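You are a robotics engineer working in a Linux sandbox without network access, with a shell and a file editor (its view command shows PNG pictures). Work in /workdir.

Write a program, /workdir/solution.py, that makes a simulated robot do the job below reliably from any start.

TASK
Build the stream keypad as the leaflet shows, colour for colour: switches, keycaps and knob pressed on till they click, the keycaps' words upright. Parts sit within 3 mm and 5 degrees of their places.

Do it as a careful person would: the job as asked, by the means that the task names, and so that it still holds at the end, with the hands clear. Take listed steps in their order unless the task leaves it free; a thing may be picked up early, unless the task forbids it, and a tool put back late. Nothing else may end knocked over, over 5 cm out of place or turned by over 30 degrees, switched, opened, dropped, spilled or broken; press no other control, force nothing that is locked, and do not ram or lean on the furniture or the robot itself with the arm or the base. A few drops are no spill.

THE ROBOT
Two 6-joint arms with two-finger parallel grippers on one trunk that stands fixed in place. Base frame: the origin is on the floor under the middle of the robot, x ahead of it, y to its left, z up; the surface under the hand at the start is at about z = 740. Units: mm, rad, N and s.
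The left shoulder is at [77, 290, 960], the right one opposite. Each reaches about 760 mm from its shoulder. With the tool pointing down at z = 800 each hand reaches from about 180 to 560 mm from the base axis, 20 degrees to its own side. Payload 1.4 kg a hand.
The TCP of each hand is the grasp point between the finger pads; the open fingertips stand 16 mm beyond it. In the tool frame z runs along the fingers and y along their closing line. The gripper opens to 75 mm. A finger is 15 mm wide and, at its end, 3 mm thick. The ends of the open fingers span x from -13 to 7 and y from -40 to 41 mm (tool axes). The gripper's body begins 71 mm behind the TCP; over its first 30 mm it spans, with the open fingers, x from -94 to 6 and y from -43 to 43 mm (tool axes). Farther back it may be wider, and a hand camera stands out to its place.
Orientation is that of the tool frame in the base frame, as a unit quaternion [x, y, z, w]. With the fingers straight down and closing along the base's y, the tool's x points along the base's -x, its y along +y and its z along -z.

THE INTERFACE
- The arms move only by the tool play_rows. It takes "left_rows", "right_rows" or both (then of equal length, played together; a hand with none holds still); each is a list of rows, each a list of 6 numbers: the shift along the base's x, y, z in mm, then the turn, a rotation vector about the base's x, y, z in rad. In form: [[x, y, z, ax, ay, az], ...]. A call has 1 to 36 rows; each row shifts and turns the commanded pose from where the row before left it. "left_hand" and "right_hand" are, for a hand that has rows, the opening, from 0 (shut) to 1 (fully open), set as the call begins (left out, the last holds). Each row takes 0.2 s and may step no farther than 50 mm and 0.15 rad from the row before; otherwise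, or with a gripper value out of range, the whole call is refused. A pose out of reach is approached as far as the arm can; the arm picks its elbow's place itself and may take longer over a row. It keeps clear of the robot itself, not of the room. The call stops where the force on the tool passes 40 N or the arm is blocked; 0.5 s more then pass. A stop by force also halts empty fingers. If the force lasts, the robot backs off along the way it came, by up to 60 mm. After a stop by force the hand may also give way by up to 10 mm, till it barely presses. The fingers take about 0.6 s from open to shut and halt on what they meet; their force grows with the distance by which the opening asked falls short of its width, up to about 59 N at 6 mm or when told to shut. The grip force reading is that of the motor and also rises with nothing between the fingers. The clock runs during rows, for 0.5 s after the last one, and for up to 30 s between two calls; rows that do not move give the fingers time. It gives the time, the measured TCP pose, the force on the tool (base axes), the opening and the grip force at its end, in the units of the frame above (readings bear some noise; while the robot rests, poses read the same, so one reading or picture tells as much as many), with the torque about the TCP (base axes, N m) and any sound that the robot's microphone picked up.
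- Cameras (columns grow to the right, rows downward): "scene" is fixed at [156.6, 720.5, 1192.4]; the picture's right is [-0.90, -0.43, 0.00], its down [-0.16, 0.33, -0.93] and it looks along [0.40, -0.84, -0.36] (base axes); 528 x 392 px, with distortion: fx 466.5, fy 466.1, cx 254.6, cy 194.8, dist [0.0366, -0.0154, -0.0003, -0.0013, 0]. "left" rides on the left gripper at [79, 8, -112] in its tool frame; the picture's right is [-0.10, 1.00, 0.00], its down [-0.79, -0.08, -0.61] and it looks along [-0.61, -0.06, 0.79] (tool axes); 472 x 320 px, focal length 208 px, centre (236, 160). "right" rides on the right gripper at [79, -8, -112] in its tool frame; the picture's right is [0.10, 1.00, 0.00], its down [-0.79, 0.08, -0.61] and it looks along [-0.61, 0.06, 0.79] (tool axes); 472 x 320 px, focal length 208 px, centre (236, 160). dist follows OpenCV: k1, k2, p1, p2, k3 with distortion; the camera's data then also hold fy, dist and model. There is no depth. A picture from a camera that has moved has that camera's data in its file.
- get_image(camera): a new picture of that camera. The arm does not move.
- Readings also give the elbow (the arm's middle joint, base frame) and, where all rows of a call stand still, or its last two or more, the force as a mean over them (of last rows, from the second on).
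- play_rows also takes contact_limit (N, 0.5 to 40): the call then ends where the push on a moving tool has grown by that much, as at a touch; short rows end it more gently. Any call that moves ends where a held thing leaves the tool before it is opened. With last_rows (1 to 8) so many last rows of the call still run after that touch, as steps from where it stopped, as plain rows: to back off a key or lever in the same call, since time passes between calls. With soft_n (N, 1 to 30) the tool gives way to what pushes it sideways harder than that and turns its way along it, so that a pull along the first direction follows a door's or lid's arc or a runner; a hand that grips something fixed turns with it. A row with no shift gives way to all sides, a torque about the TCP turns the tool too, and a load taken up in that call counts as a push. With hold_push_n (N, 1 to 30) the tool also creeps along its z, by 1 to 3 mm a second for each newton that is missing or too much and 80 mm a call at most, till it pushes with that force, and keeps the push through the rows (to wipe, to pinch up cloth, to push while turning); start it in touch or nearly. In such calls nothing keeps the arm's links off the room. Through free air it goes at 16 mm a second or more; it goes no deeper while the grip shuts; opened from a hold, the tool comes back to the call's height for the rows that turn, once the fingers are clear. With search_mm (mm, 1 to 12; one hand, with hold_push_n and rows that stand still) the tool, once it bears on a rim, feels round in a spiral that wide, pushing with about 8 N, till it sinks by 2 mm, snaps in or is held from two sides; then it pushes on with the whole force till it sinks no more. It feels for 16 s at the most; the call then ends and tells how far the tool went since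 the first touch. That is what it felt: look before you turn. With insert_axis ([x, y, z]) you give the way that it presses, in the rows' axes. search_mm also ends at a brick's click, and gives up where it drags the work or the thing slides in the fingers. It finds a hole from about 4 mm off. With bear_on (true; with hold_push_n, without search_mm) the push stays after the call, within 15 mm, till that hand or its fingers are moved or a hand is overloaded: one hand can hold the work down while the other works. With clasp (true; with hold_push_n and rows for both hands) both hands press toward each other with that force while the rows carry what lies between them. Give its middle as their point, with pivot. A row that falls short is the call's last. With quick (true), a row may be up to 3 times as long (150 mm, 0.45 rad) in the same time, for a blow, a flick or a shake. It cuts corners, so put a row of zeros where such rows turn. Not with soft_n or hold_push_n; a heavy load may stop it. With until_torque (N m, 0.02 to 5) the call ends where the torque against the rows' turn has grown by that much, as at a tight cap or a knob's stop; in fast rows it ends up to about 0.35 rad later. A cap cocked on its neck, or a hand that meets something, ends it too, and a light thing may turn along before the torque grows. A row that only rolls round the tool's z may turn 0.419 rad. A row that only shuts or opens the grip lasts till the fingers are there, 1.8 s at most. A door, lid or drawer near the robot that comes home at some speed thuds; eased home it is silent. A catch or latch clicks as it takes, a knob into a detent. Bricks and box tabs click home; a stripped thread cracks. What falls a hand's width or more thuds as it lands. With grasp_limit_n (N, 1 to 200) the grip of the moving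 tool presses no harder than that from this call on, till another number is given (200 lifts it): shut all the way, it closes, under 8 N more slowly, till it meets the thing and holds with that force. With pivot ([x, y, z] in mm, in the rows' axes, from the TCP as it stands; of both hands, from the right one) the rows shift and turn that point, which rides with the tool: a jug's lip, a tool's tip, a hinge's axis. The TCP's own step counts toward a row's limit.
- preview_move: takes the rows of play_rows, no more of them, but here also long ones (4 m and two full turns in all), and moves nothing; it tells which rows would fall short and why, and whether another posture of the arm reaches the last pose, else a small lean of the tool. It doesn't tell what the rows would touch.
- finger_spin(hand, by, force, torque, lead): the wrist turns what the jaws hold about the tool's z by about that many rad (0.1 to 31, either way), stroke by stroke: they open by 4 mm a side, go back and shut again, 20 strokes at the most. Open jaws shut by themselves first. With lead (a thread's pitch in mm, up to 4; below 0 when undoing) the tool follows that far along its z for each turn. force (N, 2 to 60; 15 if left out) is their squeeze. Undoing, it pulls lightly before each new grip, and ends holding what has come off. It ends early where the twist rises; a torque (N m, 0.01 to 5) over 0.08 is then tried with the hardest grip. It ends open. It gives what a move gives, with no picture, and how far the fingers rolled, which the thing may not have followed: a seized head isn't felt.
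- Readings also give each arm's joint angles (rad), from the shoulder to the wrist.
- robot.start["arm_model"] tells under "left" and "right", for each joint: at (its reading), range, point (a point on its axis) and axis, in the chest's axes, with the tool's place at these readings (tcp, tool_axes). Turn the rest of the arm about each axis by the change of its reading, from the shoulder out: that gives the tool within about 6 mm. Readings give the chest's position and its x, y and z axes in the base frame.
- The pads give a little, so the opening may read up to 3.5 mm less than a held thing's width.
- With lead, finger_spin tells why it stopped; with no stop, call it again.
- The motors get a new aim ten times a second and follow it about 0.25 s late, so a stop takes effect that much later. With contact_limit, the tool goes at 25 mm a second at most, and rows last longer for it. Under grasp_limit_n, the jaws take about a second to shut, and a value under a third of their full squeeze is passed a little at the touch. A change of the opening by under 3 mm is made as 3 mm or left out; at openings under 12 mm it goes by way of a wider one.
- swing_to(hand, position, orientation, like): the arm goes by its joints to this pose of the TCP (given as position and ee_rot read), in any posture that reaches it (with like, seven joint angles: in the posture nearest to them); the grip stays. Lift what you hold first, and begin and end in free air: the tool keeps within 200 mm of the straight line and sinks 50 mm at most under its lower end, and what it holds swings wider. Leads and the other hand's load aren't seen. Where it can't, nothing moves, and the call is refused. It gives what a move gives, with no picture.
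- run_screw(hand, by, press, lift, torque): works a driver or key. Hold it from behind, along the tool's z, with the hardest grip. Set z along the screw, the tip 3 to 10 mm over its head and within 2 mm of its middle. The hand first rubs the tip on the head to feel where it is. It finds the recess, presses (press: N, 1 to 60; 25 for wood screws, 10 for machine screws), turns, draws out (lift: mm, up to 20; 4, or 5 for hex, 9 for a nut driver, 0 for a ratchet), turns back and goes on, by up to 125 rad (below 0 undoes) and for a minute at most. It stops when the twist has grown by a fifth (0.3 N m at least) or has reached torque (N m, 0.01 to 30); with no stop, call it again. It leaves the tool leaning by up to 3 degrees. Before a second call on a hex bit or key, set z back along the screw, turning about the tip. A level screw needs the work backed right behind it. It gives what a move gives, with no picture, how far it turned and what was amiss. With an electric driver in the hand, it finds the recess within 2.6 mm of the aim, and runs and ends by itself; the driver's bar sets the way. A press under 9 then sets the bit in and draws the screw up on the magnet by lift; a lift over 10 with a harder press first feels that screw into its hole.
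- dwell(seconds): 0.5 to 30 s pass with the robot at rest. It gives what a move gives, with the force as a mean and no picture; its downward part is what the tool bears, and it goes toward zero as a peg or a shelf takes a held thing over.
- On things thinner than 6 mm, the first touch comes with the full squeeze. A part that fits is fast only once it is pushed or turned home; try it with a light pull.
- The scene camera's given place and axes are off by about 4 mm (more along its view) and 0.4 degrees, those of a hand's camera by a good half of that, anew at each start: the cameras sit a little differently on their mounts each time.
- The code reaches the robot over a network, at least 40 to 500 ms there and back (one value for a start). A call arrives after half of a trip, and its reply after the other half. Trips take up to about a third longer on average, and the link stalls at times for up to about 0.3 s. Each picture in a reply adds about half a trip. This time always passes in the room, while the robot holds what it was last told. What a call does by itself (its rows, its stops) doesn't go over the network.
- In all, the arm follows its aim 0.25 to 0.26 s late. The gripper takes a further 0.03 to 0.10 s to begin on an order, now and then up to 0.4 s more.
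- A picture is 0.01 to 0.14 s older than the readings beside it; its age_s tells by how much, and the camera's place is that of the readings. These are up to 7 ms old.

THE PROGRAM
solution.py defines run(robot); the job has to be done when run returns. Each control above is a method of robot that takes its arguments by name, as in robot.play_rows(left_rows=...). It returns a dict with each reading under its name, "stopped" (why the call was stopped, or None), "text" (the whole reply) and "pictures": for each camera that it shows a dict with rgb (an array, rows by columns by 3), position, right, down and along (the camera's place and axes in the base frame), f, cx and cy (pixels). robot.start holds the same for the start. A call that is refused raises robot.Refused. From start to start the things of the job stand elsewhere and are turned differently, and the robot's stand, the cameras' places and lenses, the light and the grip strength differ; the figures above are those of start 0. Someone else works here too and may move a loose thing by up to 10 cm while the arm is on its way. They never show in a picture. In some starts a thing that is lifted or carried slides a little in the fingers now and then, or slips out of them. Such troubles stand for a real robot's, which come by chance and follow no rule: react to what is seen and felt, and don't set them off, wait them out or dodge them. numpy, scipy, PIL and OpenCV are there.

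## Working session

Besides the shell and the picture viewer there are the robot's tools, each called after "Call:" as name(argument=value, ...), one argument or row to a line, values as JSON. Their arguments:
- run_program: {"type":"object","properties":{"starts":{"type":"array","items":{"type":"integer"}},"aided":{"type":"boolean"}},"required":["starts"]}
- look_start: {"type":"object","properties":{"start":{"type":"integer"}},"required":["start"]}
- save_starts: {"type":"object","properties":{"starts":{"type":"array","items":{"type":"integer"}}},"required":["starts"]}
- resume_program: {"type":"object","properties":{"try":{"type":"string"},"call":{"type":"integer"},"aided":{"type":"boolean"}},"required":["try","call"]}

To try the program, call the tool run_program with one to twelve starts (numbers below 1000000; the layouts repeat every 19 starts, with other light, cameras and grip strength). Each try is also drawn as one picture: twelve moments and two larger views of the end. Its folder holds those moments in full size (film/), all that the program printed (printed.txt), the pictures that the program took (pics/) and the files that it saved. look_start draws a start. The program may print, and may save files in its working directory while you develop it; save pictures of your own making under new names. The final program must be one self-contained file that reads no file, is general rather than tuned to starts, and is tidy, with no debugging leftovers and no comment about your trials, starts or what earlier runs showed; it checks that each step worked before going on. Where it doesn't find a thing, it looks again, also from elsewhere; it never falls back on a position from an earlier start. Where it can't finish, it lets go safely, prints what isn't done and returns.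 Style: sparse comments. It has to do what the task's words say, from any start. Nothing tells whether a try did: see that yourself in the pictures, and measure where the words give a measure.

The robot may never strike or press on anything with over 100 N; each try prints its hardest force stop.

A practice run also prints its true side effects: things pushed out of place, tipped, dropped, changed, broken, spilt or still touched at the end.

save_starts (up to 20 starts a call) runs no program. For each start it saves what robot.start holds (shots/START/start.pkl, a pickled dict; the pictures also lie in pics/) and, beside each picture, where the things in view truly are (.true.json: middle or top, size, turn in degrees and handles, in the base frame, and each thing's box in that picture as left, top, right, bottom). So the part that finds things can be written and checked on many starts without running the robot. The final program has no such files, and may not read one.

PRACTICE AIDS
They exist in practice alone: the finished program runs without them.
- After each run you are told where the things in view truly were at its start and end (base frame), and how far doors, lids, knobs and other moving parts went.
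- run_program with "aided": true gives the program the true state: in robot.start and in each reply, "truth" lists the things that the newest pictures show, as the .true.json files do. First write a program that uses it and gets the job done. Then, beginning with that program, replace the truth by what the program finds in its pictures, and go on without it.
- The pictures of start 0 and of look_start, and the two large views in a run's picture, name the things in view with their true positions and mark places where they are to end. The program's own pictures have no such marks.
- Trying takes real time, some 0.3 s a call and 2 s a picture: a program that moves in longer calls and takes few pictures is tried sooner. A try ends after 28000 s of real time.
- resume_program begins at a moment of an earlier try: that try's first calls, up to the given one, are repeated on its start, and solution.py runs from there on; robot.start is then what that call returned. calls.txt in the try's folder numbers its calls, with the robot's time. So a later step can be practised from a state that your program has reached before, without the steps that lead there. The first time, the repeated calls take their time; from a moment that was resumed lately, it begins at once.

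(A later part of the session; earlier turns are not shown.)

```bash
cd /workdir; cat src/arm.py src/plan.py
```

```text
class Belief:
    """One Gaussian over the arms' errors and the places of the flat things."""

    def __init__(self):
        self.clear()

    def clear(self):
        self.slot, self.mean, self.cov = {}, np.zeros(0), np.zeros((0, 0))

    def reset(self, name, mean, sigma):
        if name not in self.slot:
            n, k = len(self.mean), len(sigma)
            self.slot[name] = slice(n, n + k)
            self.mean, self.cov = np.pad(self.mean, (0, k)), np.pad(self.cov, (0, k))
        self.fade(name, 0, sigma)
        self.mean[self.slot[name]] = mean

    def fade(self, name, keep, sigma):
        s, scale = self.slot[name], np.ones(len(self.mean))
        scale[s] = keep
        self.mean *= scale
        self.cov *= np.outer(scale, scale)
        self.cov[s, s] += np.diag(np.square(sigma))

    def __getitem__(self, name):
        return self.mean[self.slot[name]]


class Trouble(Exception):
    """A step did not work."""


class Hold:
    """How a thing with these points sits in a hand, in the tool's axes."""

    def __init__(self, tool, p, R, points, width=0.0, part=None):
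        self.p, self.R, self.width, self.part = (p - tool[0]) @ tool[1], tool[1].T @ R, width, part
        self.points = points @ self.R.T + self.p

    def thing(self, p, R):
        return p + R @ self.p, R @ self.R

    def tool(self, p, R):
        return p - R @ self.R.T @ self.p, R @ self.R.T


class Arm:
    """One arm. Its errors are six joint offsets, a tool shift, the sag of four joints and the slack of three."""
    ERRORS = np.r_[0.02, 0.02, 0.03, 0.04, 0.04, 0.07, [1.5] * 3, 0.01, 0.02, 0.01, 0.02, [0.001] * 3]
    SLACK, LOOSE = np.array([0.003, 0.0015, 0.0012]), [0, 4, 5]
    PLAY = np.array([0.002, 0.003, 0.004, 0.004, 0.004, 0.005])
    FRICTION, LOADED = np.array([7, 1, 0, 6.4, 9, 12]) / 1e3, np.array([0, 57, 45, 200, 0, 0]) / 1e6
    STIFFNESS = np.array([80, 80, 80, 10, 10, 10]) * 1e3

    def __init__(self, name, robot, belief, sounds):
        self.name, self.robot, self.belief, self.sounds = name, robot, belief, sounds
        self.side = 1 if name == "left" else -1
        start = robot.start
        self.kin = Kinematics(start["arm_model"][name], np.array(start["chest position"]))
        self.forget()
        self.q, self.hold, self.parked, self.adrift, self.failed = self.kin.at.copy(), None, False, False, []
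        self.take(start)
        self.aim, self.lead, self.bias, self.strain = self.q.copy(), np.zeros(6), np.zeros(6), np.zeros(3)
        view = View(start["pictures"][name])
        p, R = self.sent = self.kin.forward(self.q)[:2]
        self.mount_at, self.mount_axes = R.T @ (view.at - p), R.T @ view.axes

    def forget(self):
        self.belief.reset(self.name, np.r_[np.zeros(13), self.SLACK], self.ERRORS)
        self.belief.reset(self.name + " play", 0, self.PLAY)

    def take(self, reply):
        """Keeps the readings; the tool's position refines the coarser joint angles."""
        q = np.array(reply[self.name + "_joint angles"])[self.kin.use]
        p, _, J = self.kin.forward(q)
        J = J[:3]
        miss = np.array(reply[self.name + "_position"]) - p
        q = q + J.T @ np.linalg.solve(J @ J.T + np.eye(3) * (0.06 / 0.0004) ** 2, miss)
        keep = np.exp(-np.abs(q - self.q).sum() / 0.6)
        self.belief.fade(self.name + " play", keep, self.PLAY * np.sqrt(1 - keep ** 2))
        self.q, self.reply = q, reply
        self.listen(reply)
        self.width = reply[self.name + "_gripper_width"]
        self.force = np.array(reply.get(self.name + "_mean force", reply[self.name + "_force"]))

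    def listen(self, reply):
        if reply.get("heard"):
            self.sounds.append(reply["heard"])

    def levers(self, q):
        """The arm of the gripper's weight about each joint."""
        _, R, J = self.kin.forward(q)
        return -(J[:3].T + np.cross(J[3:].T, R @ [-44, 0, -130]))[:, 2]

    def model(self, q, strain):
        """The true pose at these readings, its Jacobian, and its rate with the arm's errors."""
        e, slack = self.belief[self.name], -np.tanh(strain / 0.004)
        lever = self.levers(q)[1:5] / 300
        q = q + e[:6] + np.r_[0, e[9:13] * lever, 0] + self.belief[self.name + " play"]
        q[self.LOOSE] += e[13:] * slack
        p, R, J = self.kin.forward(q)
        rate = np.c_[J, np.r_[R, np.zeros((3, 3))], J[:, 1:5] * lever, J[:, self.LOOSE] * slack]
        return p + R @ e[6:9], R, J, rate

    def pose(self):
        return self.model(self.q, self.strain)[:2]

    def joints(self, p, R, near=None, strain=np.zeros(3), short=0.5):
        """The readings at which the tool truly has this pose, or falls short of it by so much at most."""
        q = self.q if near is None else near
        for _ in range(3):
            p1, R1, _ = self.kin.forward(q)
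            p2, R2 = self.model(q, strain)[:2]
            q, miss = self.kin.inverse(p + p1 - p2, R1 @ R2.T @ R, q)
        if miss > short:
            raise Trouble("the %s arm does not reach %s" % (self.name, np.round(p)))
        return q

    def bearing(self, p):
        return heading(p - self.kin.point[0])

    def radius(self, p):
        return np.linalg.norm((p - self.kin.point[0])[:2])

    def seed(self, p):
        return np.r_[-self.bearing(p), 1.2, 1.5, 0.8, np.pi / 2, 0]

    def effort(self, p, R):
        """How awkward this pose is: it grows near the joints' ends, with a straight elbow and where a move failed."""
        try:
            q = self.joints(p, R, self.seed(p))
        except Trouble:
            return np.inf
        spare = np.minimum(q - self.kin.lo, self.kin.hi - q)
        gap = min(body_gaps(p, R) + body_gaps(*self.kin.forward(q)[:2]))
        if spare.min() < 0.03 or gap < 3:
            return np.inf
        return (4 * np.maximum(0.25 - spare, 0).sum() + 10 * max(0.62 + 0.2 * q[3] - q[2], 0) ** 2 + 0.15 * abs(q[4] - np.pi / 2)
                + 0.1 * max(15 - gap, 0) + 1.5 * sum(np.abs(q - other).max() < 0.15 for other in self.failed))

    def rows(self, aims):
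        """Turns joint aims into rows of the tool; what rounding leaves over goes into the next row."""
        rows, band = [], self.FRICTION[self.LOOSE] + self.SLACK
        p0, R0 = self.sent
        for q in aims:
            p, R, _ = self.kin.forward(q)
            for left in range(int(max(np.linalg.norm(p - p0) / 49, np.linalg.norm(rotvec(R @ R0.T)) / 0.145)) + 1, 0, -1):
                shift, turn = np.round((p - p0) / left, 1), np.round(rotvec(R @ R0.T) / left, 3)
                rows.append([*shift.tolist(), *turn.tolist()])
                p0, R0 = p0 + shift, rot(turn) @ R0
            self.strain = np.clip(self.strain + (q - self.aim)[self.LOOSE], -band, band)
            self.aim = q
        self.sent = p0, R0
        return rows

    def answer(self, reply):
        """Takes the reply to a move, and tells whether the move ran through."""
        self.take(reply)
        self.parked = False
        if reply["stopped"]:
            dbg("STOP", self.name, reply["stopped"], self.force)
            self.aim, self.lead, self.sent = self.q.copy(), np.zeros(6), self.kin.forward(self.q)[:2]
        cut_short = bool(reply["stopped"]) or self.name + " hand out of reach" in reply["text"]
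        dbg_short(reply)
        self.adrift |= cut_short
        if self.hold and (self.width < self.hold.width - 4 or "left the tool" in (reply["stopped"] or "")):
            self.hold = None
            raise Trouble("something slipped out of the %s hand" % self.name)
        return not cut_short

    def resume(self):
        """After a stop or a release the commanded pose is unknown; a swing to where the tool is sets it again."""
        p, R = self.sent = self.kin.forward(self.q)[:2]
        self.aim, self.lead, self.adrift = self.q.copy(), np.zeros(6), False
        self.answer(self.robot.swing_to(hand=self.name, position=p.tolist(), orientation=Rotation.from_matrix(R).as_quat().tolist(),
                                        like=self.reply[self.name + "_joint angles"]))

    def play(self, aims, opening=None, **options):
        rows = self.rows(aims)
        if opening is not None:
            options[self.name + "_hand"] = float(np.clip(opening / 75, 0, 1))
        return all(self.answer(self.robot.play_rows(**{self.name + "_rows": rows[i:i + 36]}, **options))
                   for i in range(0, len(rows), 36))

    def line(self, *poses, step=40):
        """Joint readings along straight lines through these poses."""
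        (p0, R0), path = self.pose(), [self.q]
        for p, R in poses:
            w = rotvec(R @ R0.T)
            n = int(max(np.linalg.norm(p - p0) / step, np.linalg.norm(w) / (step * 0.0033))) + 1
            for t in np.arange(1, n + 1) / n:
                path.append(self.joints(p0 + t * (p - p0), rot(t * w) @ R0, path[-1], short=60))
            p0, R0 = np.array(p, float), R
        return path

    def aims(self, path):
        """Each joint's aim leads by its friction; the last step is eased."""
        path, aims = list(path), []
        path[-1:] = [path[-1] + (path[-2] - path[-1]) * k for k in (0.3, 0.08, 0)]
        for a, b in zip(path, path[1:]):
            self.lead = np.clip(self.lead + (b - a) / 0.001, -1, 1)
            aims.append(b + self.lead * (self.FRICTION + self.LOADED * np.abs(self.levers(b))) + self.bias)
        return aims

    def follow(self, path, **options):
        return self.play(self.aims(path), **options)

    def go(self, path, **options):
        """Moves through free air, and lands on the path's end if it is too far off."""
        p, R = self.model(path[-1], np.zeros(3))[:2]
        ran = self.follow(path, **options) and (np.linalg.norm(self.pose()[0] - p) < 12 or self.land(p, R))
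        if not ran or np.linalg.norm(self.pose()[0] - p) > 25:
            self.adrift = True
            self.failed.append(path[-1])
            raise Trouble("the %s arm does not get to %s" % (self.name, np.round(p)))

    def lift(self, rise, step=5, **options):
        p, R = self.pose()
        self.follow(self.line((p + rise * UP, R), step=step), **options)
        if self.adrift and rise >= 20:
            self.resume()

    def land(self, p, R, learn=0.6):
        """Comes down to a pose with each joint turning in the same way each time, so that what it misses by can be
        taken off next time."""
        q = self.joints(p, R, strain=-np.ones(3) * 0.008, short=15)
        rate, shoulder, elbow = self.kin.forward(q)[2][2], np.array([0, -1, 0, 1, 0, 0]), np.array([0, 0, -0.035, 0.035, 0, 0])
        top = np.clip(q + elbow + shoulder * (32 - rate @ elbow) / (rate @ shoulder), self.kin.lo - 0.03, self.kin.hi)
        side = np.array([0.01, 0, 0, 0, 0.012, 0.02])
        down = [q + (top - q) * k for k in (1, 0.98, 0.75, 0.5, 0.25, 0)]
        done = self.follow([self.q, (self.q + top) / 2, top, top + side, top + side, top + side / 3] + down)
        self.bias = np.clip(self.bias + learn * (not self.adrift) * (q - self.q), -0.03, 0.03)
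        return done

    def reach(self, p, R, within):
        """Lands on a pose beside or round a thing, and again if it is a little off."""
        for k in range(3):
            self.land(p, R, 0.4)
            miss = np.linalg.norm(self.pose()[0] - p)
            dbg("  at part", self.pose()[0] - p, self.force)
            if self.adrift or miss > 7 or np.linalg.norm(self.force) > 10:
                break
            if miss < within + 0.7 * k:
                return
        self.failed.append(self.q)
        raise Trouble("the fingers do not get to their place")

    def bear(self, force, q, rest):
        """The most of this force with which the soft joints can bear down at q before the arm counts as blocked,
        and the aim for it, which lies beyond the one at rest. The arm is stiffer against a push that slants outward."""
        here, _, J = self.kin.forward(q)
        outward = rot(UP * self.bearing(here))[:, 0]
        for part, slant in product(range(force, 0, -1), np.linspace(0, 0.35, 6)):
            aim = rest + part * (slant * outward - UP) @ J[:3] / self.STIFFNESS
            if (aim - q)[1] < 0.175 and np.linalg.norm(self.kin.forward(aim)[0] - here) < 128:
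                return part, aim
        return 0, rest

    def push(self, force, rest, stay=2):
        """Bears down, and tells whether with the whole force."""
        part, aim = self.bear(force, self.q, rest)
        return self.play([*np.linspace(self.aim, aim, 5)[1:]] + [aim] * stay) and part == force

    def grip(self, opening):
        self.play([self.aim] * 4, opening)
        self.adrift |= opening > 0

    def look(self):
        reply = self.robot.get_image(camera=self.name)
        view = View(reply["pictures"][self.name])
        self.listen(reply)
        self.belief.fade(self.name + " play", 1, self.PLAY / 2)
        view.arm, view.q, view.strain, view.width = self, self.q, self.strain, self.width
        self.place_camera(view)
        view.fingers = cover(view, [h @ view.R.T + view.p for h in finger_hulls(self.width)], 1)
        view.fingers[218:] = 255
        load = [self.hold.points @ view.R.T + view.p] if self.hold else []
        view.gripper = cv2.dilate(view.fingers | cover(view, load), np.ones((7, 7), np.uint8))
        return view

    def fit_mount(self, views):
        """Finds where the camera sits from the outline of the open fingers."""
        given, blank = self.mount_at.copy(), np.zeros_like(views[0].gripper)
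        for reach in (7, 5, 3, 2):
            found = []
            for view in views:
                view.at, view.axes = self.mount_at, self.mount_axes
                edges = finger_edges(view.width)
                found.append((view, edges[:, :3], *find_edges(view, edges, reach, blank)[:3]))

            def misses(at):
                out = [(at - given) / 2.5]
                for view, points, pixels, normal, weight in found:
                    view.at = at
                    out.append(((view.pixel(points) - pixels) * normal).sum(1) * np.sqrt(weight))
                return np.concatenate(out)

            self.mount_at = least_squares(misses, self.mount_at, loss="cauchy", f_scale=reach / 2).x

    def place_camera(self, view):
        """Puts a picture's camera where it is believed to be, and gives how its tool moves with the belief."""
        view.p, view.R, J, rate = self.model(view.q, view.strain)
        view.at, view.axes = view.p + view.R @ self.mount_at, view.R @ self.mount_axes
        out = np.zeros((6, len(self.belief.mean)))
        out[:, self.belief.slot[self.name]], out[:, self.belief.slot[self.name + " play"]] = rate, J
        return out


class Planner:
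    """Chooses arms, grips and resting places by their clearance and by how easily the arms reach them."""
    LEANS = np.array([-30, -20, -10, 0, 9, 17, 25, 33, 41, 49]) * DEG
    VARIANTS = sorted((0.12 * abs(shift) + 0.25 * rise + 0.15 * (10 - spare), shift, rise, spare)
                      for shift in (0, -2, 2, -4, 4, -6) for rise in (0, 1.5, 3) for spare in (10, 7, 5))

    def __init__(self, bench):
        self.bench, self.reserved, self.chance = bench, [], np.random.default_rng(0)

    def crowding(self, p, R, opening, blocks, wanted=4.0):
        points = gripper_points(round(opening)) @ R.T + p
        low = (points[:, 2] - self.bench.ground(points)).min()
        return 0.15 * max(wanted - gap(points, blocks), 0) ** 2 + 3 * max(1.7 - low, 0) ** 2

    def holds(self, part):
        """The ways to take a part, each with its cost, its opening and the tool's slant against the part's axis."""
        solid, blocks = part.solid, self.bench.blocks(part)
        for turn in range(solid.sides):
            own = part.R @ rot(UP * turn * 2 * np.pi / solid.sides)
            across = own[:, 1]
            down = unit(across * across[2] - UP)
            cants = (0, -0.22, 0.22, -0.44, 0.44) if abs(own[2, 2]) < 0.5 else (0,)
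            for lean, cant in product(self.LEANS, cants) if abs(across[2]) < 0.6 else ():
                R = np.c_[np.cross(across, down), across, down] @ rot([cant, 0, 0]) @ rot([0, -lean, 0])
                slant, best = np.arctan2(R[:, 2] @ own[:, 0], -R[:, 2] @ own[:, 2]), (9, None, None)
                for cost, shift, rise, spare in self.VARIANTS:
                    if cost >= best[0]:
                        break
                    tip = [np.clip(4.5 * slant, -2, 2) + shift, 0, solid.low + 5.9 * np.sin(min(abs(slant), 0.5)) + rise]
                    p, opening = part.p + own @ tip - R[:, 2] * TIP, 2 * solid.half + spare
                    # A fingertip's lowest corner squeezes the part out if it bears near the edge of its side.
                    corner = abs(tip[0] - 5.9 * np.cos(slant) * np.clip(slant / 0.15, -1, 1))
                    cost += self.crowding(p, R, opening, blocks) + 2 * across[2] ** 2 + 4 * max(corner + 2.3 - solid.half, 0) ** 2
                    best = min(best, (cost, p, opening), key=lambda option: option[0])
                if best[1] is not None:
                    yield best[0] + 12 * abs(cant), Hold((best[1], R), part.p, part.R, solid.points), best[2], slant

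    def fitting(self, arm, part, hold):
        """The cost of mounting a part straight from this hold, and the part's turn on the case."""
        solid, best = part.solid, (np.inf, None)
        seat, axes = self.bench.on_case(SEATS[part.colour, solid], 0, solid.seat)
        for turn in np.arange(1 if solid is KEYCAP else solid.sides) * 2 * np.pi / solid.sides:
            p, R = hold.tool(seat, axes @ rot(UP * turn))
            if R[1, 1] > 0.7 and R[2, 2] < -0.75 and R[0, 2] > -0.1:
                cost = arm.effort(p, R) + max(arm.radius(seat) - 470, 0) / 90 + abs(R[0, 2] - 0.3)
                if cost < best[0] and solid is not SWITCH:
                    q = arm.joints(p, R, arm.seed(p))
                    cost += 0.8 * (31 - arm.bear(31, q, q)[0])
                best = min(best, (cost, turn), key=lambda option: option[0])
        return best

    def spots(self, part, fitter):
        """Free places to put a part down, on the board or in front of it, with their costs."""
        blocks, (axes, centre), out = self.bench.blocks(part), frame(self.bench.belief["board"]), []
        for x, y in product(range(280, 600, 20), range(-320, 321, 20)):
            spot = np.array([x, y, 0.0])
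            spot[2] = self.bench.ground(spot)
            room = min(gap(spot[None] + 3 * UP, group) for group in [blocks] + self.reserved)
            if room > 28 and abs((spot - centre) @ axes[:, 0]) < 245:
                out.append((abs(fitter.radius(spot) - 390) / 120 + max(335 - x, 0) / 20 + max(45 - room, 0) / 20
                            + np.linalg.norm(spot - part.p) / 400, spot))
        return sorted(out, key=lambda option: option[0])[:90]

    def resting(self, arm, part, hold):
        """The cost and the tool's pose for putting a held part down so that it can best be taken again."""
        seat, axes = self.bench.on_case(SEATS[part.colour, part.solid])
        fitter, tries = min(self.bench.arms, key=lambda other: other.radius(seat)), []
        for lean, (price, spot) in product(self.LEANS, self.spots(part, fitter)):
            own = tool_axes(0, lean) @ hold.R
            tilt = np.arccos(np.clip(own[2, 2], -1, 1))
            if tilt < 35 * DEG:
                price, ahead = price + tilt / 0.4, heading(own[:, 1] * np.sign(axes[0, 1]))
            elif abs(tilt - 90 * DEG) < 20 * DEG:
                price, ahead = price + 5 + abs(own[2, 2]) * 2, heading(-own[:, 2])
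            else:
                continue
            for turn in np.arange(-105, 106, 15) * DEG if arm.radius(spot) < 500 + 250 * lean else ():
                yaw = arm.bearing(spot) + turn
                off = abs(wrap(yaw + ahead - fitter.bearing(spot))) * (part.solid is KEYCAP or tilt > 1)
                tries.append((price + 0.15 * abs(turn) + 0.3 * off + 2 * max(off - 0.7, 0), spot, yaw, lean))
        blocks, best = self.bench.blocks(part), (np.inf, None)
        for cost, spot, yaw, lean in sorted(tries, key=lambda option: option[0])[:500]:
            if cost > best[0] - 0.3:
                break
            R = tool_axes(yaw, lean)
            points = hold.points @ R.T
            p = spot - [*points.mean(0)[:2], points[:, 2].min()]
            cost += self.crowding(p, R, 2 * part.solid.half + 8, blocks)
            if cost < best[0]:
                best = min(best, (cost + arm.effort(p, R), (p, R)), key=lambda option: option[0])
        return best

    def taking(self, part, direct):
        """The arm, hold and opening for a part, and whether it can go straight onto the case from there."""
        straight, by_rest = [], []
        for cost, hold, opening, slant in self.holds(part):
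            left = max(slant - 45 * DEG, -25 * DEG - slant, 0)
            backward = part.solid is KEYCAP and hold.R[0, 1] * self.bench.on_case(0)[1][0, 1] > 0.5
            for arm in self.bench.arms:
                total = cost + arm.effort(*hold.tool(part.p, part.R)) + min(part.tries, 4) * self.chance.uniform(0, 0.5)
                if total < np.inf:
                    fitting = self.fitting(arm, part, hold)[0] if direct else np.inf
                    straight.append((total + fitting, arm, hold, opening, True))
                    hint = min(left / 0.4, 5) + backward + 0.5 * abs(np.clip(slant, -0.5, 0.8) - 0.3)
                    by_rest.append((total + hint, total, arm, hold, opening))
        options = [option for option in straight if option[0] < np.inf]
        if min((option[0] for option in options), default=np.inf) > 2.5:
            for _, total, arm, hold, opening in sorted(by_rest, key=lambda option: option[0])[:6]:
                options.append((total + 2.5 + self.resting(arm, part, hold)[0], arm, hold, opening, False))
        best = min(options, key=lambda option: option[0], default=[np.inf])
        if best[0] == np.inf:
            raise Trouble("no grip reaches the %s %s" % (part.colour, part.solid.name))
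        dbg("plan", part.colour, part.solid.name, "cost %.1f" % best[0], best[1].name, "direct" if best[4] else "via rest", "opening", best[3], "hold", best[2].p, "tool z", best[2].tool(part.p, part.R)[1][:, 2], "yaw %.0f" % (heading(best[2].tool(part.p, part.R)[1][:, 1]) / DEG - 90))
        return best[1:]

    def pressing(self, top, edge):
        """The arm and pose for pushing down on a point with the fingertips, at most this far toward their lower edge."""
        options = []
        for arm, turn, lean in product(self.bench.arms, (0, -np.pi / 2, np.pi / 2), np.arange(0, 36, 5) * DEG):
            R = tool_axes(wrap(2 * self.bench.belief["case"][2] + np.pi) / 2 + turn, lean)
            p = top - R @ [min(30 * lean, edge), 0, TIP]
            cost = arm.effort(p, R) + arm.radius(top) / 100 + 2 * lean + 0.3 * abs(turn) + 0.3 * arm.parked
            options.append((cost + self.chance.uniform(0, 0.2), arm, p, R))
        return min(options, key=lambda option: option[0])[1:]

    def post_grip(self, arm, goal):
        """How an arm best takes the shaft or a pin on its side of the case, to draw the case to the goal."""
        bench, options = self.bench, []
        centre, axes = bench.on_case(0)
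        blocks = bench.blocks("case")
        for u, lean, turn in product((*PINS, SHAFT), np.arange(15, 53, 3) * DEG, (0, -0.2)):
            post = bench.on_case(u, 0, 5.5 if u == SHAFT else 2.3)[0]
            if (post - centre)[1] * arm.side > 0:
                yaw = arm.bearing(post) * (1 + turn)
                R = tool_axes(yaw, lean)
                p = post - rot(UP * yaw) @ [np.clip(4 * (0.8 - lean), 0, 2), 0, 0] - R @ [5.9, 0, TIP]
                hold = Hold((p, R), centre, axes, box(0, 0, 1, 1, 0, 1))
                ends = (p, R), hold.tool(frame(goal)[1] + CASE_TOP * UP, frame(goal)[0])
                options.append((sum(arm.effort(*end) + self.crowding(*end, 24, blocks) for end in ends)
                                + lean - 0.3 * (u == SHAFT), hold))
        cost, hold = min(options, key=lambda option: option[0])
        dbg("post grip", arm.name, "cost %.1f" % cost, hold.tool(centre, axes)[0], "lean %.0f" % (np.arccos(-hold.R[2, 2]) / DEG))
        if cost == np.inf:
            raise Trouble("the %s arm does not reach the case" % arm.name)
        return hold

    def plate_grip(self, p, axes):
        """The arm, hold and opening for the plate at this pose, and whether that is its middle web."""
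        bench, options = self.bench, []
        seat, seat_axes = bench.on_case(ROW)
        seat_axes = facing(seat_axes)
        blocks, depth = bench.blocks("plate"), 4.3
        for arm, u, lean in product(bench.arms, (0, -76.5, 76.5), np.arange(26, 54, 3) * DEG):
            R = axes @ tool_axes(np.pi / 2, lean)
            corner = p + axes @ [u, depth * (np.tan(lean) - 1 / np.tan(lean)) / 2, PLATE[2] - depth]
            tool = corner - R @ [5.9, 0, TIP], R
            hold = Hold(tool, p, axes, PLATE_BOX)
            cost = arm.effort(*tool) + lean + 8 * max(lean - 44 * DEG, 0) + 0.15 * max(-gap(gripper_points(30) @ R.T + tool[0] + 3 * UP, blocks), 0) ** 2
            cost += 3 if u else arm.effort(*hold.tool(seat, seat_axes)) + 20 * max(lean - 38 * DEG, 0)
            options.append((cost, arm, hold, 31 if u else 21, u == 0))
        best = min(options, key=lambda option: option[0])
        dbg("plate grip", best[1].name, "cost %.1f" % best[0], best[4], "lean %.0f" % (np.arccos(-best[2].R[2, 2]) / DEG))
        if best[0] == np.inf:
            raise Trouble("no arm reaches the plate")
        return best[1:]

    def viewpoint(self, point, views):
        """The arm and pose from which to see a point from close by, and from another side than in these views."""
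        blocks, options = self.bench.blocks(), []
        for arm, turn, lean in product(self.bench.arms, np.arange(-80, 81, 20) * DEG, np.array((0, 10, 20, 30, 40, 49)) * DEG):
            R = tool_axes(arm.bearing(point) + turn, lean)
            sight, points = R @ [-0.21, 0, 0.978], gripper_points(60) @ R.T
            eye = R @ arm.mount_at
            distance = (eye[2] - points[:, 2].min() + 18) / -sight[2]
            while gap(points + point - sight * distance - eye, blocks) < 12 or body_gaps(point - sight * distance - eye, R)[0] < 20:
                distance += 5
            cost = distance / -sight[2] / 40 + 1.5 * abs(lean - 0.35) + 0.2 * abs(turn) + 0.5 * arm.parked
            cost += max(-arm.side * point[1], 0) / 100
            cost += sum(3 * max(0.55 - np.linalg.norm(sight - unit(point - view.at)), 0) for view in views)
            options.append((cost, arm, point - sight * distance - eye, R))
        best = (np.inf,)
        for cost, arm, p, R in sorted(options, key=lambda option: option[0]):
            if cost < best[0]:
                best = min(best, (cost + arm.effort(p, R), arm, p, R), key=lambda option: option[0])
        if best[0] == np.inf:
            raise Trouble("no camera gets near %s" % np.round(point))
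        return best[1:]
```

```bash
cd /workdir; cat src/bench.py; cat src/dev.py; cat m1.py m3.py ed.py build.sh final.py
```

```text
class Bench:
    """The arms, and what is known of the board, the case, the plate and the parts."""
    SAFE = CASE_TOP + 45
    LOOKOUTS = np.array([(440, 130, 940, -10, 22), (330, 230, 900, 0, -5), (400, 60, 880, -25, 5), (470, 230, 870, -40, 15),
                         (240, 130, 880, -10, -5)])

    def __init__(self, robot):
        self.robot, self.belief, self.sounds = robot, Belief(), []
        self.arms = [Arm(name, robot, self.belief, self.sounds) for name in ("left", "right")]
        self.plate_on_board, self.askew, self.seated = None, False, False
        self.loose, self.mounted, self.calibrations = [], [], 0

    @property
    def plate(self):
        """The pose of the plate while it lies loose; it moves with the board."""
        if self.plate_on_board:
            R, t = frame(self.belief["board"])
            return R @ self.plate_on_board[0] + t, R @ self.plate_on_board[1]

    @plate.setter
    def plate(self, pose):
        R, t = frame(self.belief["board"])
        self.plate_on_board = pose and (R.T @ (pose[0] - t), R.T @ pose[1])

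    def clicked(self):
        heard = " ".join(self.sounds)
        return heard.rfind("snap") > heard.rfind("pop")

    def on_case(self, u, v=0.0, height=0.0):
        return placed([u, v, CASE_TOP + height], self.belief["case"]), frame(self.belief["case"])[0]

    def rim_hulls(self):
        sides = [(s * 271.5, 0, 3.5, 160) for s in (-1, 1)] + [(u, s * 156.5, 25, 3.5) for s in (-1, 1) for u in range(-250, 251, 50)]
        return [placed(box(*side, TABLE, RIM), self.belief["board"]) for side in sides]

    def case_hull(self):
        return [placed(box(0, 0, 110, 40, MAT, CASE_TOP), self.belief["case"])] if "case" in self.belief.slot else []

    def plate_hull(self):
        pose = self.on_case(ROW) if self.seated else self.plate
        return [PLATE_BOX @ pose[1].T + pose[0]] if pose else []

    def hulls(self, loose=True):
        """The corners of the parts that are loose or mounted."""
        out = [part.points() for part in self.loose if loose]
        for colour, solid in self.mounted:
            p, R = self.on_case(SEATS[colour, solid], 0, solid.seat)
            out.append(solid.points @ R.T + p)
        return out

    def things(self, view):
        hidden = view.gripper | cover(view, self.hulls(), 2)
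        out = [("board", BOARD_EDGES, hidden | cover(view, self.case_hull() + self.plate_hull(), 2))]
        if self.case_hull():
            R, t = frame(self.belief["case"])
            over = cover(view, self.plate_hull(), 2) if self.plate and self.plate[0][2] > RAILS + 3 else 0
            out.append(("case", seated_edges((view.at - t) @ R) if self.seated else CASE_EDGES, hidden | over))
        return out

    def fit(self, view, reaches=(5, 3, 2)):
        view.tally, self.belief.cov = register(self.belief, view, self.things, reaches)
        return view

    def best_fit(self, view, trials, reaches):
        """Fits from each pair of prior and offset, and keeps what explains most."""
        b, tried = self.belief, []
        for prior, offset in trials:
            b.mean = prior
            tally, cov = register(b, view, self.things, reaches, offset)
            tried.append((sum(2 * good - seen for seen, good in tally.values()), b.mean, cov, tally))
        _, b.mean, b.cov, view.tally = max(tried, key=lambda t: t[0])
        view.arm.place_camera(view)

    def fit_anew(self, view, tries, reaches):
        """Fits a picture that may be far off, from random draws of the belief."""
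        mean, root = self.belief.mean, np.linalg.cholesky(self.belief.cov)
        draws = np.random.default_rng(0).normal(size=(tries, len(mean))) @ root.T
        self.best_fit(view, [(mean, draw * min(k / 5, 1.5)) for k, draw in enumerate(draws)], reaches)

    def fit_first(self, view):
        """Fits an arm's first picture, and then slides the board along each axis, as its lines are much alike."""
        b = self.belief
        prior, cov = b.mean, b.cov
        self.fit_anew(view, 40, (26, 16, 10, 6, 4, 3, 2))
        rate = view.arm.place_camera(view)
        rate[:2, b.slot["board"]] -= np.eye(3)[:2]
        ways = np.linalg.solve(rate @ cov @ rate.T, rate @ cov)
        for way in ways[[0, 1, 0]]:
            b.cov = cov
            self.best_fit(view, [(prior, b.mean - prior + way * shift) for shift in range(-56, 57, 8)], (6, 4, 3, 2))

    def look(self, arm, reaches=(5, 3, 2)):
        b, view = self.belief, arm.look()
        before = b.mean.copy(), b.cov.copy()
        if not fitted(self.fit(view, reaches)):
            dbg("  refit", view.tally)
            b.mean, b.cov = before
            b.fade(arm.name + " play", 1, 2 * arm.PLAY)
            self.fit_anew(view, 10, (12, 8, 5, 3, 2))
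            dbg("  refitted", view.tally)
            if not fitted(view):
                b.mean, b.cov = before
                arm.place_camera(view)
        dbg_note(self, view)
        return view

    def check_case(self, view):
        """Finds the case again if this picture shows that it has moved."""
        if not fitted(view, "case"):
            self.find_case(self.overview(self.on_case(0)[0] + 30 * UP, view.arm))
            raise Trouble("the case is no longer where it was")

    def nudged(self, size=1.0):
        """The case and the board may have slid a little."""
        for name in ("case", "board"):
            self.belief.fade(name, 1, size * np.array([0.5, 0.5, 0.003]))

    def ground(self, points):
        """The height of what lies under these points."""
        def within(name, u, halves):
            R, t = frame(self.belief[name])
            return (np.abs(((points - t) @ R)[..., :2] - (u, 0)) < halves).all(-1)

        tops = [(within("case", SEATS[colour, solid], solid.half - 1), CASE_TOP + solid.top) for colour, solid in self.mounted[::-1]]
        tops += [(within("case", ROW, PLATE[:2]) & self.seated, CASE_TOP + PLATE[2]), (within("case", 0, (109, 39)), CASE_TOP),
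                 (within("board", 0, (275, 160)), MAT)]
        return np.select(*zip(*tops), TABLE)

    def blocks(self, skip=None):
        """All that stands above the table and the mat, as boxes: centres, axes and half sizes."""
        b, level = self.belief, []
        for s, pin in zip((-1, 1), PINS):
            level += [("board", s * 271.5, 0, 3.5, 160, TABLE, RIM), ("board", 0, s * 156.5, 275, 3.5, TABLE, RIM),
                      ("board", s * 48, 95, 2.5, 20, MAT, RAILS), ("case", pin, 0, 2.5, 2.5, MAT, CASE_TOP + 7)]
        level += [("case", 0, 0, 110, 40, MAT, CASE_TOP), ("case", SHAFT, 0, 3, 3, MAT, CASE_TOP + 14)]
        if self.seated:
            level.append(("case", ROW, 0, *PLATE[:2], MAT, CASE_TOP + PLATE[2]))
        for colour, solid in self.mounted:
            level.append(("case", SEATS[colour, solid], 0, solid.half - 0.5, solid.half - 0.5, MAT, CASE_TOP + solid.top))
        out = [(placed([u, v, (low + high) / 2], b[name]), frame(b[name])[0], (du, dv, (high - low) / 2))
               for name, u, v, du, dv, low, high in level if name != skip]
        out += [(part.middle(), part.R, (part.solid.half, part.solid.half, part.solid.height / 2))
                for part in self.loose if part is not skip]
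        if self.plate and skip != "plate":
            out.append((self.plate_hull()[0].mean(0), self.plate[1], (*PLATE[:2], PLATE[2] / 2)))
        return [np.array(column) for column in zip(*out)]

    def raised(self, arm, q, points):
        """The joints with the tool lifted from q as far as travel needs."""
        p, R = arm.model(q, np.zeros(3))[:2]
        rise = max(0, self.SAFE - p[2] - (points @ R[2]).min())
        while body_gaps(p + rise * UP, R)[0] < 20:
            rise += 10
        p, R, _ = arm.kin.forward(q)
        return arm.kin.inverse(p + rise * UP, R, q)[0]

    def travel(self, arm, p, R, opening=None, alone=True):
        """Goes up, across by the joints and down to a pose; slowly with a load."""
        other = self.arms[arm is self.arms[0]]
        if alone and not other.parked:
            self.park(other)
        if arm.adrift:
            arm.lift(20)
        points = np.vstack([gripper_points(75), arm.hold.points if arm.hold else np.zeros((0, 3))])
        pace, start, end = 18 if arm.hold else 45, arm.q, arm.joints(p, R, arm.seed(p), short=25)
        steps = int(np.abs(end - start).max() / 0.12) + 1
        path = [start]
        for q in [self.raised(arm, start + (end - start) * k / steps, points) for k in range(steps + 1)] + [end]:
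            far = np.linalg.norm(arm.kin.forward(q)[0] - arm.kin.forward(path[-1])[0])
            n = int(np.ceil(max(far, np.abs(q - path[-1]).max() * 250) / pace - 0.02))
            path += list(np.linspace(path[-1], q, n + 1)[1:])
        arm.go(path + [end], opening=opening)

    def park(self, arm):
        self.travel(arm, np.array([260, arm.side * 380, 940.0]), tool_axes(0), alone=False)
        arm.parked = True

    def lookout(self, arm, x, y, z, yaw, lean):
        self.travel(arm, np.array([x, arm.side * y, z], float), tool_axes(arm.side * yaw * DEG, lean * DEG), 75)
        return arm.look()

    def overview(self, point, arm=None):
        """Looks at the bench round a point."""
        arm = arm or min(self.arms, key=lambda arm: arm.radius(point))
        R = tool_axes(arm.bearing(point) / 2, np.clip((arm.radius(point) - 400) / 500, 0, 0.6))
        p = point - R @ [-0.33, 0, 0.94] * 230 - R @ arm.mount_at
        while min(body_gaps(p, R)) < 30:
            p[0] += 10
        while arm.radius(p) > 400 and arm.effort(p, R) > 1:
            p -= rot(UP * arm.bearing(p))[:, 0] * 15
        self.travel(arm, p, R, 75)
        return self.look(arm, (12, 8, 5, 3, 2))

    def calibrate(self):
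        """Looks over the bench with each hand, each time from a little elsewhere, and finds the cameras' places, the
        arms' errors and the flat things."""
        b, views, again = self.belief, [], self.calibrations
        self.plate_on_board, self.calibrations = None, again + 1
        b.clear()
        b.reset("part", 0, [20, 20])
        for arm in self.arms:
            arm.forget()
        for arm in self.arms:
            own = [self.lookout(arm, *pose) for pose in self.LOOKOUTS + again * np.array([0, -10, 12, 4, -3])]
            arm.fit_mount(own)
            views += own
        for i, view in enumerate(views):
            arm = view.arm
            arm.place_camera(view)
            b.reset(arm.name + " play", 0, arm.PLAY)
            if i == 0:
                self.find_board(view)
            if i % len(self.LOOKOUTS) == 0:
                self.fit_first(view)
            else:
                self.fit(view, (12, 8, 5, 3, 2))
        nearer = views[0 if b["board"][1] > 0 else len(self.LOOKOUTS)]
        self.fit(nearer)
        self.find_case(nearer)
        self.find_plate(nearer, [RAILS])
        for view in views:
            b.reset(view.arm.name + " play", 0, view.arm.PLAY)
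            self.fit(view, (6, 4, 3, 2))
            dbg_note(self, view)
        self.find_plate(nearer, [RAILS])
        for arm in self.arms:
            b.reset(arm.name + " play", 0, arm.PLAY)
        for name, share in (("board", 0.8), ("case", 0.65)):
            seen, good = np.sum([view.tally[name] for view in views], 0)
            if good <= (share - 0.07 * again) * seen:
                raise Trouble("the pictures do not agree on the %s" % name)
        return views

    def find_board(self, view):
        light = view.image.mean(2)
        table = np.percentile(light[:130], 80)
        dark = np.clip((0.75 * table - light) / (0.15 * table), -1, 1)
        _, place = seek_rectangle(view, dark, MAT, 268, 153, 30, np.arange(-110, -69, 2) * DEG)
        self.belief.reset("board", place, [40, 50, 0.1])

    def on_board(self, view, margin=-6):
        return cover(view, [placed(box(0, 0, 268 + margin, 156 + margin, MAT, CASE_TOP), self.belief["board"])]) > 0

    def find_case(self, view):
        b, inside, light = self.belief, self.on_board(view), view.image.mean(2)
        mat = np.median(light[inside & (view.gripper == 0)])
        pale = np.clip((view.image[..., 1] - 1.3 * mat) / (0.2 * mat), -1, 1) * inside
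        _, (x, y, turn) = seek_rectangle(view, pale, CASE_TOP, 109, 39, 10, np.arange(0, 180, 2) * DEG)
        trials = []
        for t, u in product((turn, turn - np.pi), (-7, 0, 7)):
            b.reset("case", (x + u * np.cos(t), y + u * np.sin(t), t), [8, 8, 0.06])
            trials.append((b.mean.copy(), 0))
        self.best_fit(view, trials, (6, 4, 3, 2))

    def plate_fit(self, view, p, R, shift, turn, askew):
        hidden = view.gripper | cover(view, self.hulls(), 2) | cover(view, self.case_hull() * int(p[2] < CASE_TOP - 8))
        return fit_plate(view, p, R, [shift, shift, *((3, 0.06, 0.06) if askew else (0.05, 0.001, 0.001)), turn], hidden)

    def find_plate(self, view, levels, margin=-6):
        """Seeks the plate lying level at these heights, and else aslant."""
        brass = np.clip((view.image @ MIXES[BRASS] - 45) / 15, -1, 1) * self.on_board(view, margin)
        brass, guesses = cv2.morphologyEx(brass.astype(np.float32), cv2.MORPH_CLOSE, np.ones((9, 9))), []
        for level in levels:
            _, place = seek_rectangle(view, brass, level + 4, *PLATE[:2], 12, np.arange(-180, 0, 3) * DEG)
            guesses += [(placed([u, 0, level], place), frame(place)[0]) for u in range(-32, 33, 8)]
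        fits = [(*self.plate_fit(view, *guess, 8, 0.06, askew), askew) for guess in guesses for askew in {False, len(levels) > 1}]
        blocks = self.blocks("plate")

        def merit(fit):
            under = PLATE_UNDERSIDE @ fit[2].T + fit[1]
            afloat = min(gap(under, blocks), (under[:, 2] - self.ground(under)).min())
            return fit[0] - 0.12 * fit[3] - 0.04 * max(abs(afloat) - 3, 0)

        share, p, R, self.askew = max(fits, key=merit)
        self.plate = (p, R) if share > 0.4 else None
        dbg("find plate %.2f" % share, p, rotvec(R) / DEG, self.askew, tr(self, "switch plate"))

    def seek_plate(self, near):
        """Looks for the plate from several places."""
        self.plate = None
        for shift, arm in product(([0, 0, 0], [-50, 70, 0], [-50, -70, 0]), sorted(self.arms, key=lambda arm: arm.radius(near))):
            if not self.plate:
                self.find_plate(self.overview(near + shift, arm), (TABLE, MAT, RAILS, CASE_TOP, CASE_TOP + 6), 40)
        if not self.plate:
            raise Trouble("the plate is not to be seen")

    def track_plate(self, view):
        share, p, R = self.plate_fit(view, *self.plate, 3, 0.03, self.askew)
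        dbg("  plate %.2f" % share, p - self.plate[0], rotvec(R @ self.plate[1].T) / DEG, view.tally)
        self.plate = (p, R) if share > 0.3 else None
        if not self.plate:
            raise Trouble("the plate is no longer where it was")


def fitted(view, *names):
    """Whether the edges in view, of these things or of all, lie where they should."""
    seen, good = np.sum([view.tally[name] for name in names or view.tally], 0)
    return good >= 0.5 * seen - 10


def gap(points, blocks):
    """The least distance from the points to the boxes; below 0 inside."""
    centres, axes, halves = blocks
    out = np.abs((points - centres[:, None]) @ axes) - halves[:, None]
    return (np.linalg.norm(np.maximum(out, 0), axis=2) + np.minimum(out.max(2), 0)).min()

import pickle, time, builtins, copy, traceback
np.set_printoptions(precision=1, suppress=True, linewidth=200)
_out = open("out.txt", "w")
SPY = None
def dbg(*a):
    builtins.print(SPY.n if SPY else "", *a, file=_out, flush=True)
NAMES = {"keypad switch": SWITCH, "stream keycap": KEYCAP, "volume knob": KNOB}
ORDER = [(k[0], k[1].name) for i in range(6) for k in (LEAFLET[i], LEAFLET[6 + i])] + [("teal", "knob")]
def dbg_short(reply):
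    for l in reply["text"].split("\n"):
        if "out of reach" in l and "short by 0.0 mm" not in l: dbg("SHORT", l)
def things_of(tr):
    return (tr["things"] if isinstance(tr, dict) else tr) or []
class Spy:
    def __init__(s, robot):
        s.r, s.start, s.Refused, s.log, s.truth, s.n, s.known, s.metas, s.shift = robot, robot.start, robot.Refused, [], [], 0, {}, [], None
        s.see(robot.start.get("truth"))
    def see(s, truth):
        if not truth: return
        s.truth = things_of(truth); small = [t for t in s.truth if t["name"] in NAMES]
        if len(small) == 13: s.known.update(zip(ORDER, small)); return
        if not s.known or not small: return
        # ordered matching by kind and distance
        n, m = len(small), 13; C = np.full((n + 1, m + 1), 1e9); C[0] = 0
        d = lambda i, j: 1e6 if NAMES[small[i]["name"]].name != ORDER[j][1] else np.sqrt(np.linalg.norm(np.subtract(small[i]["centre"], s.known[ORDER[j]]["centre"])))
        for i in range(n):
            for j in range(m): C[i + 1, j + 1] = min(C[i + 1, j], C[i, j] + d(i, j))
        j = m
        for i in range(n, 0, -1):
            while C[i, j] == C[i, j - 1]: j -= 1
            s.known[ORDER[j - 1]] = small[i - 1]; j -= 1
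    def __getattr__(s, name):
        if name.startswith("__"): raise AttributeError(name)
        def call(**kw):
            res = getattr(s.r, name)(**kw); s.n += 1
            s.see(res.get("truth"))
            s.log.append((name, kw, {k: v for k, v in res.items() if k not in ("truth", "pictures")}))
            return res
        return call
def truth(tr, name):
    return [x for x in things_of(tr) if x["name"] == name]
def tr(B, name):
    return [(t["centre"], t["yaw"], t["tilt"]) for t in truth(B.robot.truth, name)]
def mine(B, part):
    t = B.robot.known.get((part.colour, part.solid.name)); c = truth(B.robot.truth, "keypad case")
    if not t or not c: return ""
    c = c[0]; d = (np.array(t["centre"]) - c["centre"]) @ rot(UP * c["yaw"] * DEG)
    return "TRUE du %.0f dv %.0f h %.0f yaw %.0f tilt %.0f" % (d[0] - SEATS[part.colour, part.solid], d[1], t["foot_top_z"][0] - 769, wrap((t["yaw"] - c["yaw"]) * DEG) / DEG, t["tilt"])
def dbg_note(B, view):
    if not hasattr(view, "meta"):
        view.meta = dict(n=view.n); B.robot.metas.append(view.meta)
    view.meta.update(arm=view.arm.name, at=view.at, axes=view.axes, f=view.f, c=view.c, p=view.p, R=view.R, width=view.width, tally=view.tally, truth=view.truth, known=view.known,
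                     hold=view.arm.hold and (view.arm.hold.p, view.arm.hold.R, view.arm.hold.points), plate=(B.plate, B.seated), mounted=[(c, s.name) for c, s in B.mounted],
                     places={k: B.belief[k].copy() for k in ("board", "case") if k in B.belief.slot}, loose=[(p.colour, p.solid.name, p.p, p.R, p.known) for p in B.loose])
def dbg_true(B, colour, solid, p, R):
    t = B.robot.known.get((colour, solid.name))
    if not t: return ""
    if B.robot.shift is None: anchor(B)
    c, yaw = to_mine(B, t); e = p + R @ solid.middle - c; dy = (heading(R[:, 0]) - yaw) / DEG; dy = (dy + 180) % 360 - 180 if solid is KEYCAP else (dy + 45) % 90 - 45
    return "| ERR %s dyaw %.0f tilt %.0f/%.0f" % (e, dy, np.arccos(np.clip(R[2, 2], -1, 1)) / DEG, t["tilt"])
def dbg_fit(B, part, views, best, rivals):
    views[-1].meta["inspect"] = (part.colour, best.solid.name); views[-1].meta["fit"] = (part.colour, best.solid.name, *best.poses[-1])
    dbg("  seen", part.colour, best.solid.name, views[-1].arm.name, best.poses[-1][0], "areas", np.round(best.areas), "gains", np.round(best.gain), "margin %.0f" % (best.merit - max(rivals, default=0)), best.word if best.solid is KEYCAP else "", dbg_true(B, part.colour, best.solid, *best.poses[-1]))
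def dbg_track(B, part, view, fit, hold):
    view.meta["fit"] = (part.colour, part.solid.name, fit.p, fit.R); view.meta["held"] = hold is not None
    dbg("  track", fit.p - part.p, "%.1f" % (rotvec(fit.R @ part.R.T)[2] / DEG), "area %.0f gain %.0f" % (fit.area, fit.gain[0]), fit.word if part.solid is KEYCAP else "", list(view.tally.values()), dbg_true(B, part.colour, part.solid, fit.p, fit.R))
_look = Arm.look
def look2(self):
    v = _look(self); v.n, v.truth, v.known = SPY.n, SPY.truth, dict(SPY.known); return v
Arm.look = look2
class _P(pickle.Pickler):
    def persistent_id(s, o):
        if isinstance(o, Spy): return ("robot",)
        if isinstance(o, Solid): return ("cls", o.name.upper())
        if isinstance(o, type) and globals().get(o.__name__) is o and o.__module__ == Spy.__module__: return ("cls", o.__name__)
class _U(pickle.Unpickler):
    def persistent_load(s, k): return s.robot if k[0] == "robot" else globals()[k[1]]
def dbg_ckpt(J, tag):
    r = J.bench.robot
    for a in J.bench.arms: a.reply = {k: v for k, v in a.reply.items() if k not in ("pictures", "truth")}
    _P(open("ck_%s.pkl" % tag, "wb")).dump(dict(J=J, n=r.n, truth=r.truth, shift=r.shift, known=r.known)); dbg("CKPT", tag, r.n, "cpu %.0f" % time.process_time())
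def resume(robot, path):
    u = _U(open("/workdir/runs/" + path, "rb")); u.robot = robot; d = u.load()
    robot.n, robot.truth, robot.shift, robot.known = d["n"], d["truth"], d["shift"], d["known"]
    return d["J"]
def to_mine(B, t):
    c, yaw = B.robot.shift; p = B.belief["board"]; d = p[2] - yaw
    return rot([0, 0, d]) @ (np.array(t["centre"]) - [c[0], c[1], 0]) + [p[0], p[1], 0], np.radians(t["yaw"]) + d
def anchor(B):
    t = (truth(B.robot.start["truth"], "keypad work board") or truth(B.robot.truth, "keypad work board"))[0]; B.robot.shift = (t["centre"], np.radians(t["yaw"]))
def run(robot):
    global SPY
    SPY = Spy(robot)
    try:
        main(SPY)
    except BaseException:
        dbg(traceback.format_exc())
    finally:
        pickle.dump(dict(log=SPY.log, metas=SPY.metas), open("log.pkl", "wb"))
def main(robot):
    job = Job(robot)
    job.build()
    job.leave()
_mount = Job.mount
def limited(self, colour, solid):
    if SPY.n > 640: raise SystemExit
    return _mount(self, colour, solid)
Job.mount = limited
def main(robot):
    Job(robot).build()
def sub(f,*pairs):
    f='/workdir/src/'+f+'.py'; s=open(f).read()
    for a,b in zip(pairs[::2],pairs[1::2]):
        assert s.count(a)==1,(f,a,s.count(a)); s=s.replace(a,b)
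    open(f,'w').write(s)
def between(f,a,b,new):
    f='/workdir/src/'+f+'.py'; s=open(f).read(); assert s.count(a)==1,(a,s.count(a)); i=s.index(a); j=s.index(b,i+1) if b else len(s)
    open(f,'w').write(s[:i]+new+s[j:])
#!/bin/bash
cd /workdir; cat $(for f in $(cat order.txt); do echo src/$f.py; done) $1 > solution.py; python3 -m py_compile solution.py
# builds the final solution.py: no dev code
import re,subprocess
s=''.join(open(f'/workdir/src/{f}.py').read() for f in open('/workdir/order.txt').read().split() if f!='dev')
def sub(a,b):
    global s
    assert s.count(a)==1,(a,s.count(a)); s=s.replace(a,b)
s=re.sub(r'(?m)^ *dbg\w*\(.*\n','',s)
sub('    view.found = found\n','')
sub('''        self.go_on()

    def go_on(self):
        bench = self.bench
        if not bench.seated:
            self.persist(self.bring_case_near, 4)
        if not bench.seated and not self.persist(self.seat_plate, 10):
''','''        self.persist(self.bring_case_near, 4)
        if not self.persist(self.seat_plate, 10):
''')
s=open('/workdir/src/head.txt').read()+s+'''

def run(robot):
    job = Job(robot)
    job.build()
    job.leave()
'''
assert 'dbg' not in s and 'truth' not in s
compile(s,'solution.py','exec')
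open('/workdir/solution.py','w').write(s); print(len(s.split('\n')),'lines')
```

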